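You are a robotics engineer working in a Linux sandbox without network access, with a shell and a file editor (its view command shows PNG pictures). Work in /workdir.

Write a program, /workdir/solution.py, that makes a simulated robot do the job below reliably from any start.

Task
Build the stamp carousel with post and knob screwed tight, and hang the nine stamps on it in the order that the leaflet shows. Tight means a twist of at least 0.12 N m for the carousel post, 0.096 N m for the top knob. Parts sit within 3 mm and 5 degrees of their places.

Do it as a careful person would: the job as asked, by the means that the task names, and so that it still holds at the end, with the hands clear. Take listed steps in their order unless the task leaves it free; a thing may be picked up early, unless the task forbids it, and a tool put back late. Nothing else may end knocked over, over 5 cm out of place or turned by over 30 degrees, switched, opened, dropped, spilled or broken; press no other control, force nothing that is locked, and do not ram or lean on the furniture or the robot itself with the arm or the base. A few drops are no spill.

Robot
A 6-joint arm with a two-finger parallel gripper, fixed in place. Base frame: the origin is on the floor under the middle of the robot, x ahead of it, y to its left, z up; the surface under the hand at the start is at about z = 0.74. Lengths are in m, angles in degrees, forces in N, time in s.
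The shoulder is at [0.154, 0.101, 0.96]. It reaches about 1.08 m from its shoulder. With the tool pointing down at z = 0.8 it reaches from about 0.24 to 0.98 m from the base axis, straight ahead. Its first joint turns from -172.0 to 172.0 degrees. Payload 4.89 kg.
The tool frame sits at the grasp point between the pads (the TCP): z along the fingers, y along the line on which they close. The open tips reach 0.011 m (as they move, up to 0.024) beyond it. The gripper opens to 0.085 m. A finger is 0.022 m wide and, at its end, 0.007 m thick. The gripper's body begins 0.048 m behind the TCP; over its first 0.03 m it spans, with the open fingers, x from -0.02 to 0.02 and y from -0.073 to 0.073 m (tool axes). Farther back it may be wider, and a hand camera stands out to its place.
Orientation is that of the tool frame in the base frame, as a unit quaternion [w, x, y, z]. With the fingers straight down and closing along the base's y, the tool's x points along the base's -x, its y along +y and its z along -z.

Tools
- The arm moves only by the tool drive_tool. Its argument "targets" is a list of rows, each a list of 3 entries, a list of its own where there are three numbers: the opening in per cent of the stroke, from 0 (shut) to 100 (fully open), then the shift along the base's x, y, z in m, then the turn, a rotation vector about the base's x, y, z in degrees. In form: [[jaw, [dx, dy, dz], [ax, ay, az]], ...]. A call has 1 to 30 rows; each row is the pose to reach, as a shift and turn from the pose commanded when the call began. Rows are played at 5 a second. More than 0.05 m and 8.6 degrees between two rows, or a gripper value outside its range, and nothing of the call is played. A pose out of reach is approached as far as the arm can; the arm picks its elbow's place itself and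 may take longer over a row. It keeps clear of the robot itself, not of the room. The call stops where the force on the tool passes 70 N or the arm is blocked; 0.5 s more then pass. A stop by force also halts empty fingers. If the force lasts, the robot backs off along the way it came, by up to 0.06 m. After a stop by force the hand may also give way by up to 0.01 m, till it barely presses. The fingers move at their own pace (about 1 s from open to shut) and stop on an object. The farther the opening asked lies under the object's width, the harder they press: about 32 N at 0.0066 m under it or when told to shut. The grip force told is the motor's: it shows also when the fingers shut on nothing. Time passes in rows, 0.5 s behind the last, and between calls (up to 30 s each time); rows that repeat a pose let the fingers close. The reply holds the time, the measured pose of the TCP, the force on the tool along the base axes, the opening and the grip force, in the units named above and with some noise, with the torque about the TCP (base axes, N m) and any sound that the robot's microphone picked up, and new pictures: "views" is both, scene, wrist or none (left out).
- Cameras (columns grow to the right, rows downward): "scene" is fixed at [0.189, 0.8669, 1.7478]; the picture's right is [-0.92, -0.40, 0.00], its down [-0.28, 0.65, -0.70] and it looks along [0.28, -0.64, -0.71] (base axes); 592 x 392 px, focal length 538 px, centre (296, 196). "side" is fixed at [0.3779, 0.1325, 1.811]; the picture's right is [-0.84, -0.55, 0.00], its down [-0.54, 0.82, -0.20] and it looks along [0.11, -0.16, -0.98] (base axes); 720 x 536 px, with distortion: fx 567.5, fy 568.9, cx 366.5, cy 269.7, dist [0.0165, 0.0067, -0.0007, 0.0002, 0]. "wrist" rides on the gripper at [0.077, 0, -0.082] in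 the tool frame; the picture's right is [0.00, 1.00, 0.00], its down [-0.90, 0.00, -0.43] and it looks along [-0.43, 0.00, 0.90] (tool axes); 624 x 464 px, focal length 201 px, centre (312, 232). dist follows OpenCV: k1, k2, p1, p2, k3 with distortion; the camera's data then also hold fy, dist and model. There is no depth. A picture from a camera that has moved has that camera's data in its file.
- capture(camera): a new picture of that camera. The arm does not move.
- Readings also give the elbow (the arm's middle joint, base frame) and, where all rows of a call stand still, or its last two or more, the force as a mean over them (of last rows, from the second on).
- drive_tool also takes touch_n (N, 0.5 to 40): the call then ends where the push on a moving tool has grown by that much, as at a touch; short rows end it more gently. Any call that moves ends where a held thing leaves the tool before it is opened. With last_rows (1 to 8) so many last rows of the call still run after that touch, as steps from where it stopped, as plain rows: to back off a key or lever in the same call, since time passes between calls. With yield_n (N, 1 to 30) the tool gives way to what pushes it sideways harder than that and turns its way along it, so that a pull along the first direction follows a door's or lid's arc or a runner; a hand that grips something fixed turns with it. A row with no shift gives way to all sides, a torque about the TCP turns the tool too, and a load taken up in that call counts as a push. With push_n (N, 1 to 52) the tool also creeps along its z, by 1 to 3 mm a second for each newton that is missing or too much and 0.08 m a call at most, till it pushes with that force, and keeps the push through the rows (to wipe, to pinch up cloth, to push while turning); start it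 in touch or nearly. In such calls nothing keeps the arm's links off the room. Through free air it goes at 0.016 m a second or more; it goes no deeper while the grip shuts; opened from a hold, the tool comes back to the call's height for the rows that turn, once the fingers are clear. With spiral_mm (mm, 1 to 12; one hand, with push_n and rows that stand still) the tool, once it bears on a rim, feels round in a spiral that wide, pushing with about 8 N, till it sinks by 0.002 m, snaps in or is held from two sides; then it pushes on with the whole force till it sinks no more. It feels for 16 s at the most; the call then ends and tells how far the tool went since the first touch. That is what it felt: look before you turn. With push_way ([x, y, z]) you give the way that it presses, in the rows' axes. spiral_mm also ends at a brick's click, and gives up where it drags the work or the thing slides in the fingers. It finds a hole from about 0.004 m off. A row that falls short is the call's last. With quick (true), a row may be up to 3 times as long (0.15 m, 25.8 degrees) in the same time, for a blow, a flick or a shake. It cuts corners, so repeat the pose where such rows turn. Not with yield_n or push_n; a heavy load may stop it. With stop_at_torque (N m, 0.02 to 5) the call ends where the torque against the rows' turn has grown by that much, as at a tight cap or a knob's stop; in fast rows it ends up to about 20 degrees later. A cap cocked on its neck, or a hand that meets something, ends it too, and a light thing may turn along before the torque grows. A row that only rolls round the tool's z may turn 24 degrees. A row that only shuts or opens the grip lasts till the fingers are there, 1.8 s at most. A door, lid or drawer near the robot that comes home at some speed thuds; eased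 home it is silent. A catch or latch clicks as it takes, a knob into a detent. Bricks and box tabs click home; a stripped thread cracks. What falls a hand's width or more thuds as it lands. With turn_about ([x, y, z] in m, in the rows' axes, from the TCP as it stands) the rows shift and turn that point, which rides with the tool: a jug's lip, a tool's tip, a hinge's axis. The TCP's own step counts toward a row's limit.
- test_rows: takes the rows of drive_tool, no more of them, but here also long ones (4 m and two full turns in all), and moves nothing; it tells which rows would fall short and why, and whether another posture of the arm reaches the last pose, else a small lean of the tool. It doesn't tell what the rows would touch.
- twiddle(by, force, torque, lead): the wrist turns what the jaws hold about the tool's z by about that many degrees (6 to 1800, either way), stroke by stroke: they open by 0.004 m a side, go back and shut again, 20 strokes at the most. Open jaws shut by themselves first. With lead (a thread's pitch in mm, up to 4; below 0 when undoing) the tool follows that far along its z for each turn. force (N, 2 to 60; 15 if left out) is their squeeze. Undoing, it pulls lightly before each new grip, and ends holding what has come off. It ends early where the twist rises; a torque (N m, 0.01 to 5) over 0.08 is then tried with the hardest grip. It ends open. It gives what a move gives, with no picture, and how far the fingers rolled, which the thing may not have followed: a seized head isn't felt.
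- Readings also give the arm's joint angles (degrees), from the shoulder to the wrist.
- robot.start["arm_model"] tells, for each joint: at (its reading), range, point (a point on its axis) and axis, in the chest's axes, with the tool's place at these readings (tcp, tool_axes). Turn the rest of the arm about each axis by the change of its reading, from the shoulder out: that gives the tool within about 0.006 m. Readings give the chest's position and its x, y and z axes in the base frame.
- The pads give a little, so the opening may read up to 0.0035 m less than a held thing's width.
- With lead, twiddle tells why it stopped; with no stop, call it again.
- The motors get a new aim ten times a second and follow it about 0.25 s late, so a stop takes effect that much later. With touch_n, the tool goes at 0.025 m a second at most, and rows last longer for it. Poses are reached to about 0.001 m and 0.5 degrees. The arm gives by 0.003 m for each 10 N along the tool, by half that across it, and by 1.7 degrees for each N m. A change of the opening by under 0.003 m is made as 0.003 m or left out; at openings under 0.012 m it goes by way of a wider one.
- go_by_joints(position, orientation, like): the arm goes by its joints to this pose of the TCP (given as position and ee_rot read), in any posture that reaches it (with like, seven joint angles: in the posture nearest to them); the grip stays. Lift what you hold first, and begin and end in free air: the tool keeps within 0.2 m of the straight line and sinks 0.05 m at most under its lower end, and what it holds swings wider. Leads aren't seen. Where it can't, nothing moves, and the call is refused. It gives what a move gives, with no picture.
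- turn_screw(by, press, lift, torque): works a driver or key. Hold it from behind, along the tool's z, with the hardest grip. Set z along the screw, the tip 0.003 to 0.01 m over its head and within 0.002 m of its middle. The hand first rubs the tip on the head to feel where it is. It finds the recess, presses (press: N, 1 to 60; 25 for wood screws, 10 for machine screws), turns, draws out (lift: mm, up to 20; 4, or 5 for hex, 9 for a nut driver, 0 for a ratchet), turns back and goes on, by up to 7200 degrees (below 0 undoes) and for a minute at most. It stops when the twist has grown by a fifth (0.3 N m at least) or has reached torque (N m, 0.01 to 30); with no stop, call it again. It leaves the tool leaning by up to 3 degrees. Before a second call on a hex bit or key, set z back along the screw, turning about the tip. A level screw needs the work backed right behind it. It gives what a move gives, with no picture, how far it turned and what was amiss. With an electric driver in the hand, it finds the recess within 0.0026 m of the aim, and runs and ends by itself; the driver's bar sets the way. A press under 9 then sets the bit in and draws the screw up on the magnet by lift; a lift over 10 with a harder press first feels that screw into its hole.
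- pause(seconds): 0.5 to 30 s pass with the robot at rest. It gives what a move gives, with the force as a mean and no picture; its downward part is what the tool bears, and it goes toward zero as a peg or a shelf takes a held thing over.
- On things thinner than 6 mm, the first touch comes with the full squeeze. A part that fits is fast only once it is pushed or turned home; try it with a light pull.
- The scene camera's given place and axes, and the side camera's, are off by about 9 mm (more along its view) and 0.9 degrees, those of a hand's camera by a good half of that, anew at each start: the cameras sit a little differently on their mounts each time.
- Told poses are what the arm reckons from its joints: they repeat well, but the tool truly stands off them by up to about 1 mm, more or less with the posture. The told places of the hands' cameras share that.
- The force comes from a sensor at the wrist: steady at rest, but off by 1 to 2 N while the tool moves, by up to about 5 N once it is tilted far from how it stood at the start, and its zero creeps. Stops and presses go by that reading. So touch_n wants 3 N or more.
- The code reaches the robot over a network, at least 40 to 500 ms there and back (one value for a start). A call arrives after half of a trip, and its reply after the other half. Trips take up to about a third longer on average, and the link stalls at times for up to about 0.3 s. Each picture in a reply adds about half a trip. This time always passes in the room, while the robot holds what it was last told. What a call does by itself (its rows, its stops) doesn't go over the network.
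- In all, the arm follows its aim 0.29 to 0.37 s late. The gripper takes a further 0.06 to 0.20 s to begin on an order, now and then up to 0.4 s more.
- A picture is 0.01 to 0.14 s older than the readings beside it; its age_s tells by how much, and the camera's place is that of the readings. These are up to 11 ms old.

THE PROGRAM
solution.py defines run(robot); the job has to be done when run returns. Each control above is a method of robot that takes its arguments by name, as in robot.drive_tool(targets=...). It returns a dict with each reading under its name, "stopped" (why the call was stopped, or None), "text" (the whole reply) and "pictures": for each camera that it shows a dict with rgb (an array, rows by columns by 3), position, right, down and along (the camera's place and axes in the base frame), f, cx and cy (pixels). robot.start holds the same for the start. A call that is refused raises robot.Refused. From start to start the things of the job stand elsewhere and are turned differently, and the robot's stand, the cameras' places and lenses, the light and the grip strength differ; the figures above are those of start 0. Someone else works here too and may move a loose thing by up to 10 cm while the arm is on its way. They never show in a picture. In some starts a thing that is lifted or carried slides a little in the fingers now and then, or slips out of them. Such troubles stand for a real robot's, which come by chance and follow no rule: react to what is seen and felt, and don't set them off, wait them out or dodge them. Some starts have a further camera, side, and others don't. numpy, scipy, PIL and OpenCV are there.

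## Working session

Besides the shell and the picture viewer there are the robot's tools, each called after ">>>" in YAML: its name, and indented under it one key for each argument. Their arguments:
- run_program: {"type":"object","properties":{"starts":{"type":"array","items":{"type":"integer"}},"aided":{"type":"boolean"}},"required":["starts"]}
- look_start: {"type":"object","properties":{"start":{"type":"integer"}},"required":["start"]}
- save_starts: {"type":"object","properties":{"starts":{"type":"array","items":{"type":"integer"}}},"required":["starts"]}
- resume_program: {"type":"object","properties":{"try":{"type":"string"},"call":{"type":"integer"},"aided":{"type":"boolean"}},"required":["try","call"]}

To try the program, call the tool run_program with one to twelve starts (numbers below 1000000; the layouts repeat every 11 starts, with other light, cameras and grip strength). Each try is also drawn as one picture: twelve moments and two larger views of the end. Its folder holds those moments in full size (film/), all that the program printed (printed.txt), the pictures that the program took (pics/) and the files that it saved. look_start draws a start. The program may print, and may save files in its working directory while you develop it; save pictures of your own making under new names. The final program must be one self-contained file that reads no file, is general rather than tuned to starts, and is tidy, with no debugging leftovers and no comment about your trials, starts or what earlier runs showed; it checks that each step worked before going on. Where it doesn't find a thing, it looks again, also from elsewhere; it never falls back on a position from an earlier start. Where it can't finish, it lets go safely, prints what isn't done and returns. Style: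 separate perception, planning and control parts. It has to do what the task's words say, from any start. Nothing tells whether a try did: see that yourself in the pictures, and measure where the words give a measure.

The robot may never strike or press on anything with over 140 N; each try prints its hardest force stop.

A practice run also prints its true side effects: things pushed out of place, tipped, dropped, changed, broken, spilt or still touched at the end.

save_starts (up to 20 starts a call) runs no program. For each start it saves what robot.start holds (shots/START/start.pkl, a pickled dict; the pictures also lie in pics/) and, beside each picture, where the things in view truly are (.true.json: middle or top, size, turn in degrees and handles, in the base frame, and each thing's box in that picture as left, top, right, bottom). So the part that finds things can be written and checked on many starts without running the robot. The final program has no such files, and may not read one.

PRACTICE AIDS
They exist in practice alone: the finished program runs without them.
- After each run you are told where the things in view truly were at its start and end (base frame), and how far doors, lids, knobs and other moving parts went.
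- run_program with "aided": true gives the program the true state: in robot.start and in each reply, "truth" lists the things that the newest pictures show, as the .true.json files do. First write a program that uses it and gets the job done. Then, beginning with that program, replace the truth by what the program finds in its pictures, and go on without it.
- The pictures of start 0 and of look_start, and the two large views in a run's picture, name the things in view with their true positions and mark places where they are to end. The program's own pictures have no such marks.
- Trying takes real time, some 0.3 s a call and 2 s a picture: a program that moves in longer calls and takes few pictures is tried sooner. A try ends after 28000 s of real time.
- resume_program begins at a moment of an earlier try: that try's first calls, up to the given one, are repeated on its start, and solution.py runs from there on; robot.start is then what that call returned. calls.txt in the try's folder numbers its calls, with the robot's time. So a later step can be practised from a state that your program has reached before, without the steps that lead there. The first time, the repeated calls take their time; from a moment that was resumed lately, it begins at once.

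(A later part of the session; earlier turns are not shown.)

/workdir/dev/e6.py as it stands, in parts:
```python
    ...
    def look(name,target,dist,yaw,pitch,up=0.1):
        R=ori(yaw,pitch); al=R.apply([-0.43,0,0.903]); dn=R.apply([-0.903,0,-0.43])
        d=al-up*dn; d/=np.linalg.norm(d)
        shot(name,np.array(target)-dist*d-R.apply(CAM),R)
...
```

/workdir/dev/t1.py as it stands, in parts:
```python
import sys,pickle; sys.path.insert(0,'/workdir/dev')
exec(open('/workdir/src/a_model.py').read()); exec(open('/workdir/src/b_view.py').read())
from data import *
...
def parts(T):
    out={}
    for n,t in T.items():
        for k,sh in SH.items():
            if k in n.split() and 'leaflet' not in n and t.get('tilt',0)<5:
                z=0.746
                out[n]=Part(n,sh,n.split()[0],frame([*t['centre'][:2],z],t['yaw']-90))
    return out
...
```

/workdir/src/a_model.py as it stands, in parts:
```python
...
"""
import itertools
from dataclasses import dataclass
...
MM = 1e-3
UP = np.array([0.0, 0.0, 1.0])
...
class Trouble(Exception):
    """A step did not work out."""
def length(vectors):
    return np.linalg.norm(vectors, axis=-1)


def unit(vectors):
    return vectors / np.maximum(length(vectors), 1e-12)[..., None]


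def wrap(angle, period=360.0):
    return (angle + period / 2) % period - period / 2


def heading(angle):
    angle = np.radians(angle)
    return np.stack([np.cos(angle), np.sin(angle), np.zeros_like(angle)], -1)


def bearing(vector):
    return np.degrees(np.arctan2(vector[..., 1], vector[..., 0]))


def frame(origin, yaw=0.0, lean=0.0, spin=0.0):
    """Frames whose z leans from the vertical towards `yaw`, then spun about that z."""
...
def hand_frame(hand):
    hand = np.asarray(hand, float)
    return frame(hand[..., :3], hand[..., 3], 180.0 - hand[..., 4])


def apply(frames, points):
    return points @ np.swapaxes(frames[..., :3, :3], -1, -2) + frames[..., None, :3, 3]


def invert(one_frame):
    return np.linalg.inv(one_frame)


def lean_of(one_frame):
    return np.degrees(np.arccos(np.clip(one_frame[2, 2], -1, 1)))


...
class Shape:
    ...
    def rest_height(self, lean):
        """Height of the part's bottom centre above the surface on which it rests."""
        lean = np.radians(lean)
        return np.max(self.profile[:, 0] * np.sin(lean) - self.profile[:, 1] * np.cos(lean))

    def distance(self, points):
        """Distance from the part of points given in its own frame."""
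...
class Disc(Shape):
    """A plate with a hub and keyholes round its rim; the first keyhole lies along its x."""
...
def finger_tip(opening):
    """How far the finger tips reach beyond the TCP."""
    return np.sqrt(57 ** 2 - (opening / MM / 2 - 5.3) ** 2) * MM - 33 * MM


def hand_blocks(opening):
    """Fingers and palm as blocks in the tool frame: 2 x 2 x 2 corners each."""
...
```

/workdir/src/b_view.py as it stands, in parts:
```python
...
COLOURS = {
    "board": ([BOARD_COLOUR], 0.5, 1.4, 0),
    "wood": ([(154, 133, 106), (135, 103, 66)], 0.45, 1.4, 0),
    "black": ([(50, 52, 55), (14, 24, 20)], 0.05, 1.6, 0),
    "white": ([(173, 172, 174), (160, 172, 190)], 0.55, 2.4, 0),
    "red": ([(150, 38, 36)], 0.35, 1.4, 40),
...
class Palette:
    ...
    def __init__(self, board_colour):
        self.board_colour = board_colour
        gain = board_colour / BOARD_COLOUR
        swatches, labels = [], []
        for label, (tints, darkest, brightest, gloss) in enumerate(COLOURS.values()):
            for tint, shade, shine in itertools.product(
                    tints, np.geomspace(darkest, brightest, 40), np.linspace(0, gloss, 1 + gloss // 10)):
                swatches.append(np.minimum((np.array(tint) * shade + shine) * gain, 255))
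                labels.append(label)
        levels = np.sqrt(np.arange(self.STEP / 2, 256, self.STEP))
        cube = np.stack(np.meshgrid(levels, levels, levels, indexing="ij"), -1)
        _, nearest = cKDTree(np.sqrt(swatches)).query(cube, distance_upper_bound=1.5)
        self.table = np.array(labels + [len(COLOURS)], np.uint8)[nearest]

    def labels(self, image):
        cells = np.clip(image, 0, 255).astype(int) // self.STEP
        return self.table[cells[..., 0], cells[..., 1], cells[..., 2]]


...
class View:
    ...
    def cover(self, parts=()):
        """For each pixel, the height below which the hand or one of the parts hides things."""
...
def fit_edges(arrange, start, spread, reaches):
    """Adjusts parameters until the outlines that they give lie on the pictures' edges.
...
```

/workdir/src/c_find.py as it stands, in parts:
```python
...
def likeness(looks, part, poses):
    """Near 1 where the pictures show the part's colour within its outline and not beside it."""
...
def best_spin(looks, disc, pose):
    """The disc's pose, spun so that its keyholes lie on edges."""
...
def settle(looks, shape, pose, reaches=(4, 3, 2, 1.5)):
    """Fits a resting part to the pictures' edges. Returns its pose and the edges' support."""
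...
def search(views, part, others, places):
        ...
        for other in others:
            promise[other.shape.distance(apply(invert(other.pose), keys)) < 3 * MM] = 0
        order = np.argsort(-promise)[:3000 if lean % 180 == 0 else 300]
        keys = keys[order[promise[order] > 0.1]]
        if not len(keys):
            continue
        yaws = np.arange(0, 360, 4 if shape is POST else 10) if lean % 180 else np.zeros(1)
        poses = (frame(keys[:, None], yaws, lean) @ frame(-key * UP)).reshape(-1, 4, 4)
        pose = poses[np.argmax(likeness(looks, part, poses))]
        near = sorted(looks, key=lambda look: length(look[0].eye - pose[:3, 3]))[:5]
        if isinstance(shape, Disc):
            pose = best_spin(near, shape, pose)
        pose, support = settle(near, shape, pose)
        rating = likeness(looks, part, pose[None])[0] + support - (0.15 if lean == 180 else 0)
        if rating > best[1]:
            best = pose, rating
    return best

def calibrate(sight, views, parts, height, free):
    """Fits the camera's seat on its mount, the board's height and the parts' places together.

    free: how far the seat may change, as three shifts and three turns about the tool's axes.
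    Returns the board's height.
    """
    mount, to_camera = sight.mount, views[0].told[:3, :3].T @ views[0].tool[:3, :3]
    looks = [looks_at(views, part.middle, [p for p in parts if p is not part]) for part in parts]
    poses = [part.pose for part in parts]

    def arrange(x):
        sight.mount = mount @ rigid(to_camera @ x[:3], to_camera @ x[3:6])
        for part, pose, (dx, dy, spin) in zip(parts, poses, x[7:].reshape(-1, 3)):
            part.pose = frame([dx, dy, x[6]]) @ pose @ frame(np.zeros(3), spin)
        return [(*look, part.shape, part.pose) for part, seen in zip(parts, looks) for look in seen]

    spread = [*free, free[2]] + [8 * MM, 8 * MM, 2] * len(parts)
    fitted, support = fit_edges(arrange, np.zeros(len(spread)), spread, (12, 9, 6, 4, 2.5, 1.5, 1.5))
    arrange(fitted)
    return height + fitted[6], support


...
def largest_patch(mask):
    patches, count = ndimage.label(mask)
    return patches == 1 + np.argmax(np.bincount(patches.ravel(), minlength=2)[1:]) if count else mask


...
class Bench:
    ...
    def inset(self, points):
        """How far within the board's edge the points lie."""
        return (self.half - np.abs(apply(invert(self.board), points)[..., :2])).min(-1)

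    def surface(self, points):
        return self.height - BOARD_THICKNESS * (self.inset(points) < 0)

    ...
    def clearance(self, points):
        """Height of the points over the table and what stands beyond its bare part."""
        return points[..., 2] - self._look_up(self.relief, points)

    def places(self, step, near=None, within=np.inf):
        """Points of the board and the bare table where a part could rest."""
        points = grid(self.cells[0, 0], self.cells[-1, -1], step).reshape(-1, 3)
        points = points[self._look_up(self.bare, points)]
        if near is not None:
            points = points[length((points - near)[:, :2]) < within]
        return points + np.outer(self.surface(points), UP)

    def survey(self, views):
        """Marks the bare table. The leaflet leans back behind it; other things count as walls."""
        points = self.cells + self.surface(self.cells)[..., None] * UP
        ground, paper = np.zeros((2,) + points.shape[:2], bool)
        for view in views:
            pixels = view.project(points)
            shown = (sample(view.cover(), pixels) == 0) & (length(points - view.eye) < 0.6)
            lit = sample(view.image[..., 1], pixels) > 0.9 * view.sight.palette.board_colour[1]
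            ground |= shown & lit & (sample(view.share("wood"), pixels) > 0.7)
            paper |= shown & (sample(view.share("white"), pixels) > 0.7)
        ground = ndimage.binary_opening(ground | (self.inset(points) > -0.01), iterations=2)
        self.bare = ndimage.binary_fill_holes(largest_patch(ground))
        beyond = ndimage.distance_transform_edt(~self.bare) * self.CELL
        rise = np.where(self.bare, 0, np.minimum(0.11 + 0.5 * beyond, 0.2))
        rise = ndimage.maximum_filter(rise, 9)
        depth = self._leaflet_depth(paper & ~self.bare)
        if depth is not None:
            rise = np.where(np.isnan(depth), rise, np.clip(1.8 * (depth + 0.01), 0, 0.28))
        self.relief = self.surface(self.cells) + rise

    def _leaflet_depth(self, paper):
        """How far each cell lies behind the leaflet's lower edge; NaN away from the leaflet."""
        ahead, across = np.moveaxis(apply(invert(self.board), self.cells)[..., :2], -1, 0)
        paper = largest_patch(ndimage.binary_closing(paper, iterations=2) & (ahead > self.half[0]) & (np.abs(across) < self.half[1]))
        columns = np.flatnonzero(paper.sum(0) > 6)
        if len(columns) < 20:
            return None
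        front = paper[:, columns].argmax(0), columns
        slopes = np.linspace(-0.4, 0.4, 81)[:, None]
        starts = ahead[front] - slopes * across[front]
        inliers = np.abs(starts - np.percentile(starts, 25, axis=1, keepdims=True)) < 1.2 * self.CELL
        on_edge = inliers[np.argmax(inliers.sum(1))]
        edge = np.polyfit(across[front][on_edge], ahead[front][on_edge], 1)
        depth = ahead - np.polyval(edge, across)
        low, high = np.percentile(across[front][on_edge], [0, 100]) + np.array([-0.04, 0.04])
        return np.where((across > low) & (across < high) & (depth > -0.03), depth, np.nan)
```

View /workdir/viz/a.png

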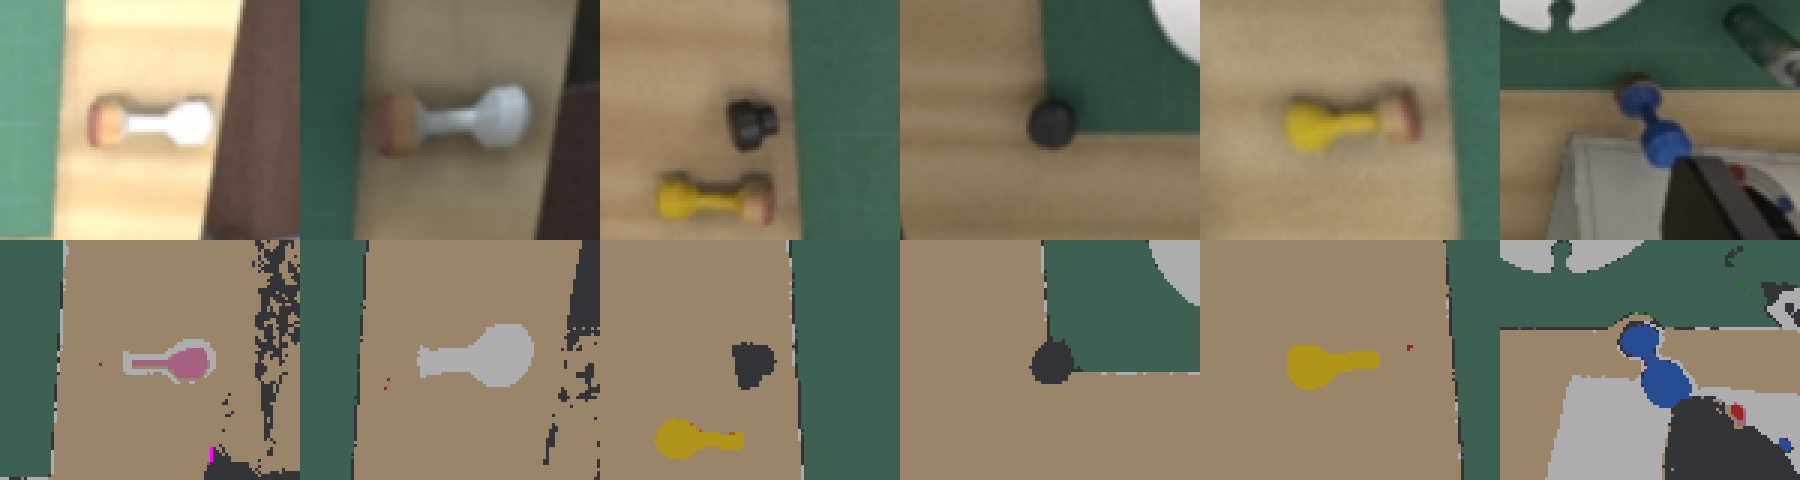

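```bash
cd /workdir && cat dev/e4.py | head -30; python3 - <<'E'
s=open('src/b_view.py').read()
s=s.replace('''        for label, (tints, darkest, brightest, gloss) in enumerate(COLOURS.values()):''','''        for label, (name, (tints, darkest, brightest, gloss)) in enumerate(COLOURS.items()):''')
s=s.replace('''                swatches.append(np.minimum((np.array(tint) * shade + shine) * gain, 255))
                labels.append(label)
''','''                swatch = np.minimum((np.array(tint) * shade + shine) * gain, 255)
                if name == "white" or swatch.min() < 222:
                    swatches.append(swatch)
                    labels.append(label)
''')
open('src/b_view.py','w').write(s)
s=open('src/c_find.py').read()
s=s.replace("> 0.9 * view.sight","> 0.8 * view.sight")
s=s.replace("self.bare = ndimage.binary_fill_holes(largest_patch(ground))","self.bare = ndimage.binary_fill_holes(ndimage.binary_closing(largest_patch(ground), np.ones((15, 15))))")
a=s.index("        beyond = ndimage.distance_transform_edt"); 
s=s[:a]+'''        ahead, across = np.moveaxis(apply(invert(self.board), self.cells)[..., :2], -1, 0)
        beside_board = np.abs(across) < self.half[1]
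        beyond = ndimage.distance_transform_edt(~self.bare) * self.CELL
        rise = np.where(self.bare | (ahead < -self.half[0]), 0, np.minimum(0.11 + 0.5 * beyond, 0.2))
        rise = ndimage.maximum_filter(rise, 9)
        depth = leaflet_depth(paper & ~self.bare & beside_board & (ahead > self.half[0]), ahead, across)
        rise = np.where(np.isnan(depth), rise, np.clip(1.8 * (depth + 0.01), 0, 0.28))
        self.relief = self.surface(self.cells) + rise


def leaflet_depth(paper, ahead, across):
    """How far each cell lies behind the leaflet's lower edge; NaN away from the leaflet."""
    paper = largest_patch(ndimage.binary_closing(paper, iterations=2))
    columns = np.flatnonzero(paper.sum(0) > 6)
    if len(columns) < 20:
        return np.full(paper.shape, np.nan)
    front = paper[:, columns].argmax(0), columns
    starts = ahead[front] - np.linspace(-0.4, 0.4, 81)[:, None] * across[front]
    inliers = np.abs(starts - np.percentile(starts, 25, axis=1, keepdims=True)) < 6 * MM
    on_edge = inliers[np.argmax(inliers.sum(1))]
    sideways = across[front][on_edge]
    depth = ahead - np.polyval(np.polyfit(sideways, ahead[front][on_edge], 1), across)
    return np.where((across > sideways.min() - 0.04) & (across < sideways.max() + 0.04) & (depth > -0.03), depth, np.nan)
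'''
a=s.index("        pose = poses[np.argmax(likeness(looks, part, poses))]"); b=s.index("def calibrate(")
s=s[:a]+'''        for pose in front_runners(poses, likeness(looks, part, poses), shape):
            near = sorted(looks, key=lambda look: length(look[0].eye - pose[:3, 3]))[:5]
            if isinstance(shape, Disc):
                pose = best_spin(near, shape, pose)
            pose, support = settle(near, shape, pose)
            rating = likeness(looks, part, pose[None])[0] + support - 0.001 * lean
            if rating > best[1]:
                best = pose, rating
    return best


def front_runners(poses, scores, shape):
    """The few best poses that differ from each other."""
    ends = apply(poses, np.outer([0, shape.height], UP))
    scores = np.where(scores > scores.max() - 0.25, scores, -np.inf)
    for _ in range(3):
        best = np.argmax(scores)
        if scores[best] > 0.1:
            yield poses[best]
        scores[length(ends - ends[best]).max(1) < 6 * MM] = -np.inf


def fit_grip(view, part, expected):
    """How the part lies in the tool frame, by the picture. Returns that and a rating up to 2."""
    looks = [(view, view.cover())]
    pads = np.array([0, 0, 14 * MM])

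    def gripped(x):
        return frame(pads + x[..., :3], 0, x[..., 3]) @ frame(-pads) @ expected @ frame(np.zeros(3), x[..., 4])

    slides = np.array(list(itertools.product(
        np.arange(-8, 9, 2) * MM, [0], np.arange(-4, 13, 2) * MM, np.arange(-30, 31, 3), [0])))
    scores = likeness(looks, part, view.tool @ gripped(slides)) - 0.002 * np.abs(slides) @ [2e3, 0, 2e3, 1, 0]
    best = expected, 0.0
    for start, handicap in ((np.zeros(5), 0.0), (slides[np.argmax(scores)], 0.1)):
        fitted, support = fit_edges(lambda x: [(*looks[0], part.shape, view.tool @ gripped(x))],
                                    start, [3 * MM, 0.5 * MM, 3 * MM, 4, 3], (5, 3, 2, 1.5))
        rating = likeness(looks, part, view.tool @ gripped(fitted)[None])[0] + support - handicap
        if rating > best[1]:
            best = gripped(fitted), rating
    return best


'''+s[b:]
open('src/c_find.py','w').write(s)
E
cat > src/d_plan.py <<'E'


# ======================================================================================
# Planning
# ======================================================================================

YAWS = np.arange(-210.0, 181.0, 15.0)
LEAST_GAP = 3 * MM
ROOMY_GAP = 14 * MM
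CEILING = 0.34
CARRY_HEIGHT = 0.085


class Reach:
    """The arm's kinematics in its working posture, from the model that the robot gives."""

    def __init__(self, start):
        model = start["arm_model"]
        points, side = np.array(model["point"]), np.array(model["axis"][1])
        self.shoulder = points[0] + start["chest position"]
        self.upper_arm, self.forearm = (length(np.cross(points[b] - points[a], side)) for a, b in ((1, 3), (3, 4)))
        self.offset = (points[5] - points[0]) @ side
        self.wrist = length(points[6] - points[5])
        self.hand = length(model["tcp"] - points[6])
        self.limits = np.array(model["range"])[[0, 1, 3, 4, 5, 6]] + np.outer([10, 5, 14, 8, 0, 5], [1, -1])
        self.limits[4] = 25, 155

    def links(self, hands):
        """Points along wrist and forearm for each hand pose, or None if one is out of reach."""
        frames = hand_frame(hands)
        across, along = frames[:, :3, 0], frames[:, :3, 2]
        outer = frames[:, :3, 3] - self.hand * along - self.shoulder
        swing = bearing(outer) - np.degrees(np.arcsin(np.minimum(self.offset / length(outer[:, :2]), 1)))
        ahead, side = heading(swing), heading(swing + 90)
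        back = unit(np.cross(side, along))
        inner = outer + self.wrist * back
        out, high = (inner * ahead).sum(1), inner[:, 2]
        bend = np.arccos(np.clip((out ** 2 + high ** 2 - self.upper_arm ** 2 - self.forearm ** 2)
                                 / (2 * self.upper_arm * self.forearm), -1, 1))
        lift = np.arctan2(out, high) - np.arctan2(self.forearm * np.sin(bend), self.upper_arm + self.forearm * np.cos(bend))
        nod = lift + bend + np.arctan2((along * ahead).sum(1), -along[:, 2])
        roll = np.degrees(np.arctan2((np.cross(back, across) * along).sum(1), (back * across).sum(1)))
        roll = swing - hands[:, 3] + wrap(roll - swing + hands[:, 3])
        joints = np.stack([swing, *np.degrees([lift, bend, nod, np.arccos((side * along).sum(1))]), roll], 1)
        if np.any((joints < self.limits[:, 0]) | (joints > self.limits[:, 1])):
            return None
        elbow = self.upper_arm * (np.sin(lift)[:, None] * ahead + np.cos(lift)[:, None] * UP)
        end = inner - self.offset * side
        return self.shoulder + np.stack([outer, inner, end, 0.7 * end + 0.3 * elbow], 1)


@functools.lru_cache(None)
def hand_points(opening):
    """Points over the hand and its camera in the tool frame, and the radius round each."""
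    boxes = [[[[(x, y, z) for x in xs] for y in ys] for z in zs]
             for xs, ys, zs in (((60, 100), (-14, 14), (-75, -115)), ((-55, -30), (-20, 20), (-83, -125)))]
    blends = [np.linspace([1, 0], [0, 1], count) for count in (4, 2, 3)]
    points = np.einsum("ai,bj,ck,nijkx->nabcx", *blends, np.vstack([hand_blocks(opening), np.array(boxes) * MM]))
    points = np.unique(points.reshape(-1, 3).round(4), axis=0)
    body = np.outer(np.arange(-0.09, -0.22, -0.025), UP)
    return np.vstack([points, body]), np.concatenate([np.zeros(len(points)), np.full(len(body), 0.04)])


def between(waypoints, step, turn):
    """Hand poses along straight lines through the waypoints, the first one left out."""
    poses = []
    for start, end in zip(waypoints, waypoints[1:]):
        change = end - start
        count = int(np.ceil(max(length(change[:3]) / step, length(change[3:]) / turn, 1)))
        poses.extend(np.linspace(start, end, count + 1)[1:])
    return np.array(poses)


def shifted(hand, shift):
    return hand + np.append(shift, [0, 0])


def drawn_back(hand, floor):
    """The pose from which the hand comes in along its fingers, and to which it draws back."""
    along = hand_frame(hand)[:3, 2]
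    return shifted(hand, -along * np.clip((hand[2] - floor - 0.115) / along[2], 0.075, 0.14))


def holding(grip, origin, yaws, lean=0.0):
    """For each yaw, the hand pose that puts a held part's bottom at `origin` with that lean."""
    hands = np.zeros((len(yaws), 5))
    hands[:, 3] = yaws
    hands[:, 4] = wrap(180 + np.degrees(np.arctan2(grip[0, 2], grip[2, 2])) - lean)
    hands[:, :3] = origin - (hand_frame(hands) @ grip)[:, :3, 3]
    return hands


@dataclass
class Load:
    """A part in the hand: its frame in the tool's, and the opening that holds it."""
    part: Part
    grip: np.ndarray
    width: float


@dataclass
class Grasp:
    hand: np.ndarray
    opening: float
    load: Load


class Planner:
    """Chooses grasps, set-down places and routes that keep clear of all that is known."""

    def __init__(self, reach, bench, parts):
        self.reach, self.bench, self.parts = reach, bench, parts

    def gap(self, waypoints, opening, load=None, near=()):
        """The least room round the hand and its load on the way; below 0 if it cannot go there.

        The table and the parts in `near` may be come close to, and the load may touch them.
        """
        hands = np.vstack([waypoints[0], *between(waypoints, 15 * MM, 8)])
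        links = self.reach.links(hands)
        if links is None:
            return -np.inf
        frames = hand_frame(hands)
        points, radii = hand_points(round(opening, 3))
        points = np.concatenate([apply(frames, points), links], 1).reshape(-1, 3)
        radii = np.tile(np.append(radii, np.full(links.shape[1], 0.062)), len(hands))
        carried = apply(frames @ load.grip, load.part.shape.skin).reshape(-1, 3) if load else points[:0]
        gaps = [np.min(self.bench.clearance(points) - radii) + ROOMY_GAP * 0.75,
                np.min(self.bench.clearance(carried), initial=1.0) + ROOMY_GAP]
        for part in self.parts:
            if part.pose is None or (load and part is load.part):
                continue
            if part in near:
                gaps.append(room(part, points, radii) + 5 * MM)
            else:
                gaps += [room(part, points, radii), room(part, carried, np.zeros(len(carried)))]
        return min(gaps)

    def route(self, start, goal, opening, load=None):
        """Waypoints that rise, cross as low as is safe and come down on the goal."""
        floor, axis = self.bench.height, self.parts[0].pose[:3, 3]
        near = [part for part in self.parts if part.pose is not None and not part.loose]
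        hang = 0.03
        if load:
            hang = max(hand[2] - apply(hand_frame(hand) @ load.grip, load.part.shape.skin)[:, 2].min() for hand in (start, goal))
        detour = unit(np.cross(goal[:3] - start[:3], UP))
        best, best_gap = None, LEAST_GAP
        for departure in ([start], [start, shifted(start, 3 * MM * UP), shifted(start, 3 * MM * UP + 0.06 * unit((start[:3] - axis) * [1, 1, 0]))]):
            for height in np.append(np.arange(floor + CARRY_HEIGHT + hang, floor + CEILING, 0.035), floor + CEILING):
                first, last = (shifted(hand, max(height - hand[2], 0) * UP) for hand in (departure[-1], goal))
                ends = min(self.gap(way, opening, load, near) for way in (departure + [first], [last, goal]))
                if ends < LEAST_GAP / 2:
                    continue
                middle = (first + last) / 2
                for via in ([], *([shifted(middle, side * detour)] for side in (0.07, -0.07, 0.15, -0.15))):
                    gap = self.gap([first, *via, last], opening, load)
                    if gap > best_gap:
                        best, best_gap = departure[1:] + [first, *via, last, goal], gap
                    if gap > ROOMY_GAP:
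                        return best
            if best:
                return best
        raise Trouble("there is no free way for the hand")

    def grasps(self, part, pitches, handy_yaws):
        """The free ways to take a part at these pitches, the better ones first."""
        shape, lean = part.shape, lean_of(part.pose)
        lying = 30 < lean < 150
        yaws = bearing(part.pose[:3, 2]) + np.arange(-360, 361, 180) if lying else YAWS
        options = []
        for (height, bite, width), pitch, yaw in itertools.product(shape.grips[-1:] if lying else shape.grips[:1], pitches, yaws):
            point = part.pose[:3, 3] + height * part.pose[:3, 2]
            floor = part.pose[2, 3] + Disc.PLATE if isinstance(shape, Disc) else self.bench.surface(point[None])[0]
            slant = np.radians(abs(pitch))
            bite = min(bite, (point[2] - floor - 1.5 * MM - 11 * MM * np.sin(slant)) / np.cos(slant))
            hand = np.array([*point, yaw, pitch])
            hand = shifted(hand, (bite - finger_tip(width)) * hand_frame(hand)[:3, 2])
            load = Load(part, invert(hand_frame(hand)) @ part.pose, width)
            for spare in (22 * MM, 12 * MM):
                gap = self.gap([drawn_back(hand, self.bench.height), hand], width + spare, near=[part])
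                if gap > LEAST_GAP:
                    cost = np.abs(yaw - np.array(handy_yaws)).sum() / 120 + abs(pitch) / 15 - 400 * min(gap, ROOMY_GAP) - 100 * spare
                    options.append((cost, Grasp(hand, width + spare, load)))
                if gap > ROOMY_GAP / 2:
                    break
        return [grasp for _, grasp in sorted(options, key=lambda option: option[0])]

    def set_down(self, load, hand, lean):
        """A hand pose that sets the load down in the open at that lean, or None."""
        shape, axis = load.part.shape, self.parts[0].pose[:3, 3]
        extent = shape.radius + (shape.height / 2 if lean else 0)
        spots = self.bench.places(15 * MM)
        spots = spots[(self.bench.inset(spots) > extent + 5 * MM) & (length(spots - axis) > 0.15 + extent)]
        others = [part for part in self.parts if part.pose is not None and part is not load.part]
        space = np.min([part.shape.distance(apply(invert(part.pose), spots + 0.01 * UP)) for part in others], 0) - extent
        costs = length(spots - hand[:3]) - 8 * np.minimum(space, 0.05) + 3 * np.maximum(spots[:, 0] - axis[0] - 0.05, 0)
        best, best_cost = None, np.inf
        for index in [i for i in np.argsort(costs) if space[i] > 12 * MM][:60:3]:
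            for placed in holding(load.grip, spots[index] + shape.rest_height(abs(lean)) * UP, YAWS[::2], lean):
                if abs(placed[4]) > 72:
                    return None
                placed = shifted(placed, -np.sin(np.radians(lean)) * shape.height / 2 * heading(placed[3]))
                cost = costs[index] + abs(placed[3] - hand[3]) / 2000
                if cost - 20 * ROOMY_GAP < best_cost:
                    gap = self.gap([shifted(placed, 0.06 * UP), placed, drawn_back(placed, self.bench.height)], load.width + 18 * MM, load)
                    if gap > 2 * LEAST_GAP and cost - 20 * min(gap, ROOMY_GAP) < best_cost:
                        best, best_cost = placed, cost - 20 * min(gap, ROOMY_GAP)
        return best

    def restaging(self, part, hand):
        """A grasp and a lean to set the part down at: upright if it can be, else a step towards it."""
        lean = lean_of(part.pose)
        if lean < 30:
            tries = [(pitches, 0) for pitches in ((0,), (-20, 20), (-35, 35), (-55, -70))]
        elif lean < 150:
            tries = [(np.array([-1, 1]) * (lean / 2 - less), 0) for less in (0, 8)] + [((0, -15, 15), lean), ((-35, 35), lean)]
        else:
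            tries = [((-45, 45), 90), ((0, -20, 20), 180)]
        for pitches, new_lean in tries:
            for grasp in self.grasps(part, pitches, [hand[3]])[:4]:
                for signed in sorted((new_lean, -new_lean), key=lambda v: abs(holding(grasp.load.grip, UP, [0], v)[0, 4]))[:1]:
                    if self.set_down(grasp.load, grasp.hand, signed) is not None:
                        return grasp, signed
        raise Trouble("there is no room to take it")

    def best_of(self, ways, costs, opening, load=None, near=()):
        """Of several lists of waypoints, the one that is free and costs least."""
        gaps = np.array([self.gap(way, opening, load, near) for way in ways])
        if gaps.max() < LEAST_GAP:
            raise Trouble("something is in the way")
        return ways[np.argmin(np.where(gaps >= LEAST_GAP, costs - 300 * np.clip(gaps, 0, ROOMY_GAP), np.inf))]


def room(part, points, radii):
    """The least distance between a part and a set of balls."""
    close = length(points - part.middle) < part.shape.radius + part.shape.height / 2 + radii + 2 * ROOMY_GAP
    return np.min(part.shape.distance(apply(invert(part.pose), points[close])) - radii[close], initial=2 * ROOMY_GAP)
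E
sed -i 's/^import itertools/import functools\nimport itertools/' src/a_model.py
python3 dev/t6.py x >/dev/null; python3 dev/t7.py first,s0,s3,cal2,cal3,cal5,jaw50,leafA | sed -E 's/ [a-z]{3} [12]\.[5-9]( |$)/ /g; s/ [a-z]{3} [12]\.[5-9]( |$)/ /g'
```

```text
def run(robot):
    a=Arm(robot); a.jaw=20
    F=np.array([0.5970,0.0020])
    def tq(n=6):
        v=[robot.pause(seconds=0.5)['wrist_torque'][2] for _ in range(n)]
        return v
    def post(): 
        t=truth(robot.capture(camera='scene'))['carousel post']; return t['yaw']
    a.move(jaw=45,hold=3); a.move([*F,1.0]); 
    R=ori(0,38); g=np.array([*F,0.819]); p=g-R.apply([0,0,0.012])
    a.move(p+[-0.05,0,0.17],R); a.move(p+[-0.05,0,0.03]); a.move(p,v=0.015,hold=2); print('free',tq(5),post())
    a.move(jaw=0,hold=3); print(tq(3),post())
    for k,lim in enumerate((0.10,0.14,0.18,0.22,0.26)):
        Z=Rot.from_euler('z',-25,degrees=True)
        rows=[[0,[0,0,0],[0,0,-1.0*(i+1)]] for i in range(30)]
        r=robot.drive_tool(targets=rows,turn_about=list(g-a.p),stop_at_torque=lim); a.last=r; a.sync()
        print(lim,r['t'],r['stopped'],r['wrist_torque'],(a.R*R.inv()).as_rotvec(degrees=True).round(1),tq(3),post(),[l for l in r['text'].split('\n') if 'sound' in l or 'heard' in l])
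        Z=Rot.from_euler('z',1,degrees=True)
        a.move(jaw=35,hold=2); print('  open',tq(2),post()); a.move(jaw=0,hold=2); print('  shut',tq(2))
    a.move(jaw=45,hold=3); a.move(a.p+[-0.05,0,0.03]); a.move(a.p+[0,0,0.17]); print(post())
1  ora 1.8 pin 1.8 spa 1.8 17.2s
2  ora 1.8 pin 1.8 spa 1.7 pos 1.4 16.7s
3  ora 1.8 pin 1.6 spa 1.8 17.1s
4  ora 1.8 pin 1.7 spa 1.7 kno 1.4 20.4s
5  ora 1.8 yel 1.5!![0. 0.] 91 -84/11.0 pur 1.8 kno 1.9 19.2s
6  ora 1.8 pin 1.8 spa 1.8 pos 1.3 19.5s
7  red 1.5!![ 0. -1.] 91 -85/-170.0 blu 1.5!![-0. -1.] 91 -86/-177.0 whi 1.8 18.3s
8  ora 1.8 pin 1.9 pur 1.4 tea 1.3 pos 1.6 17.9s
9  ora 1.8 pin 1.8 whi 1.0!![2. 3.] 0 0/3.0 21.7s
10  ora 1.8 pin 1.8 spa 1.7 21.8s
11  ora 1.9 yel 1.4!![-0. -1.] 92 -92/177.0 pur 1.9 kno 1.5!![ 0. -1.] 0 0/-159.0 21.9s
16  ora 1.8 yel 1.4!![-0. -0.] 91 -84/11.0 pur 1.6 kno 1.8 20.7s
```

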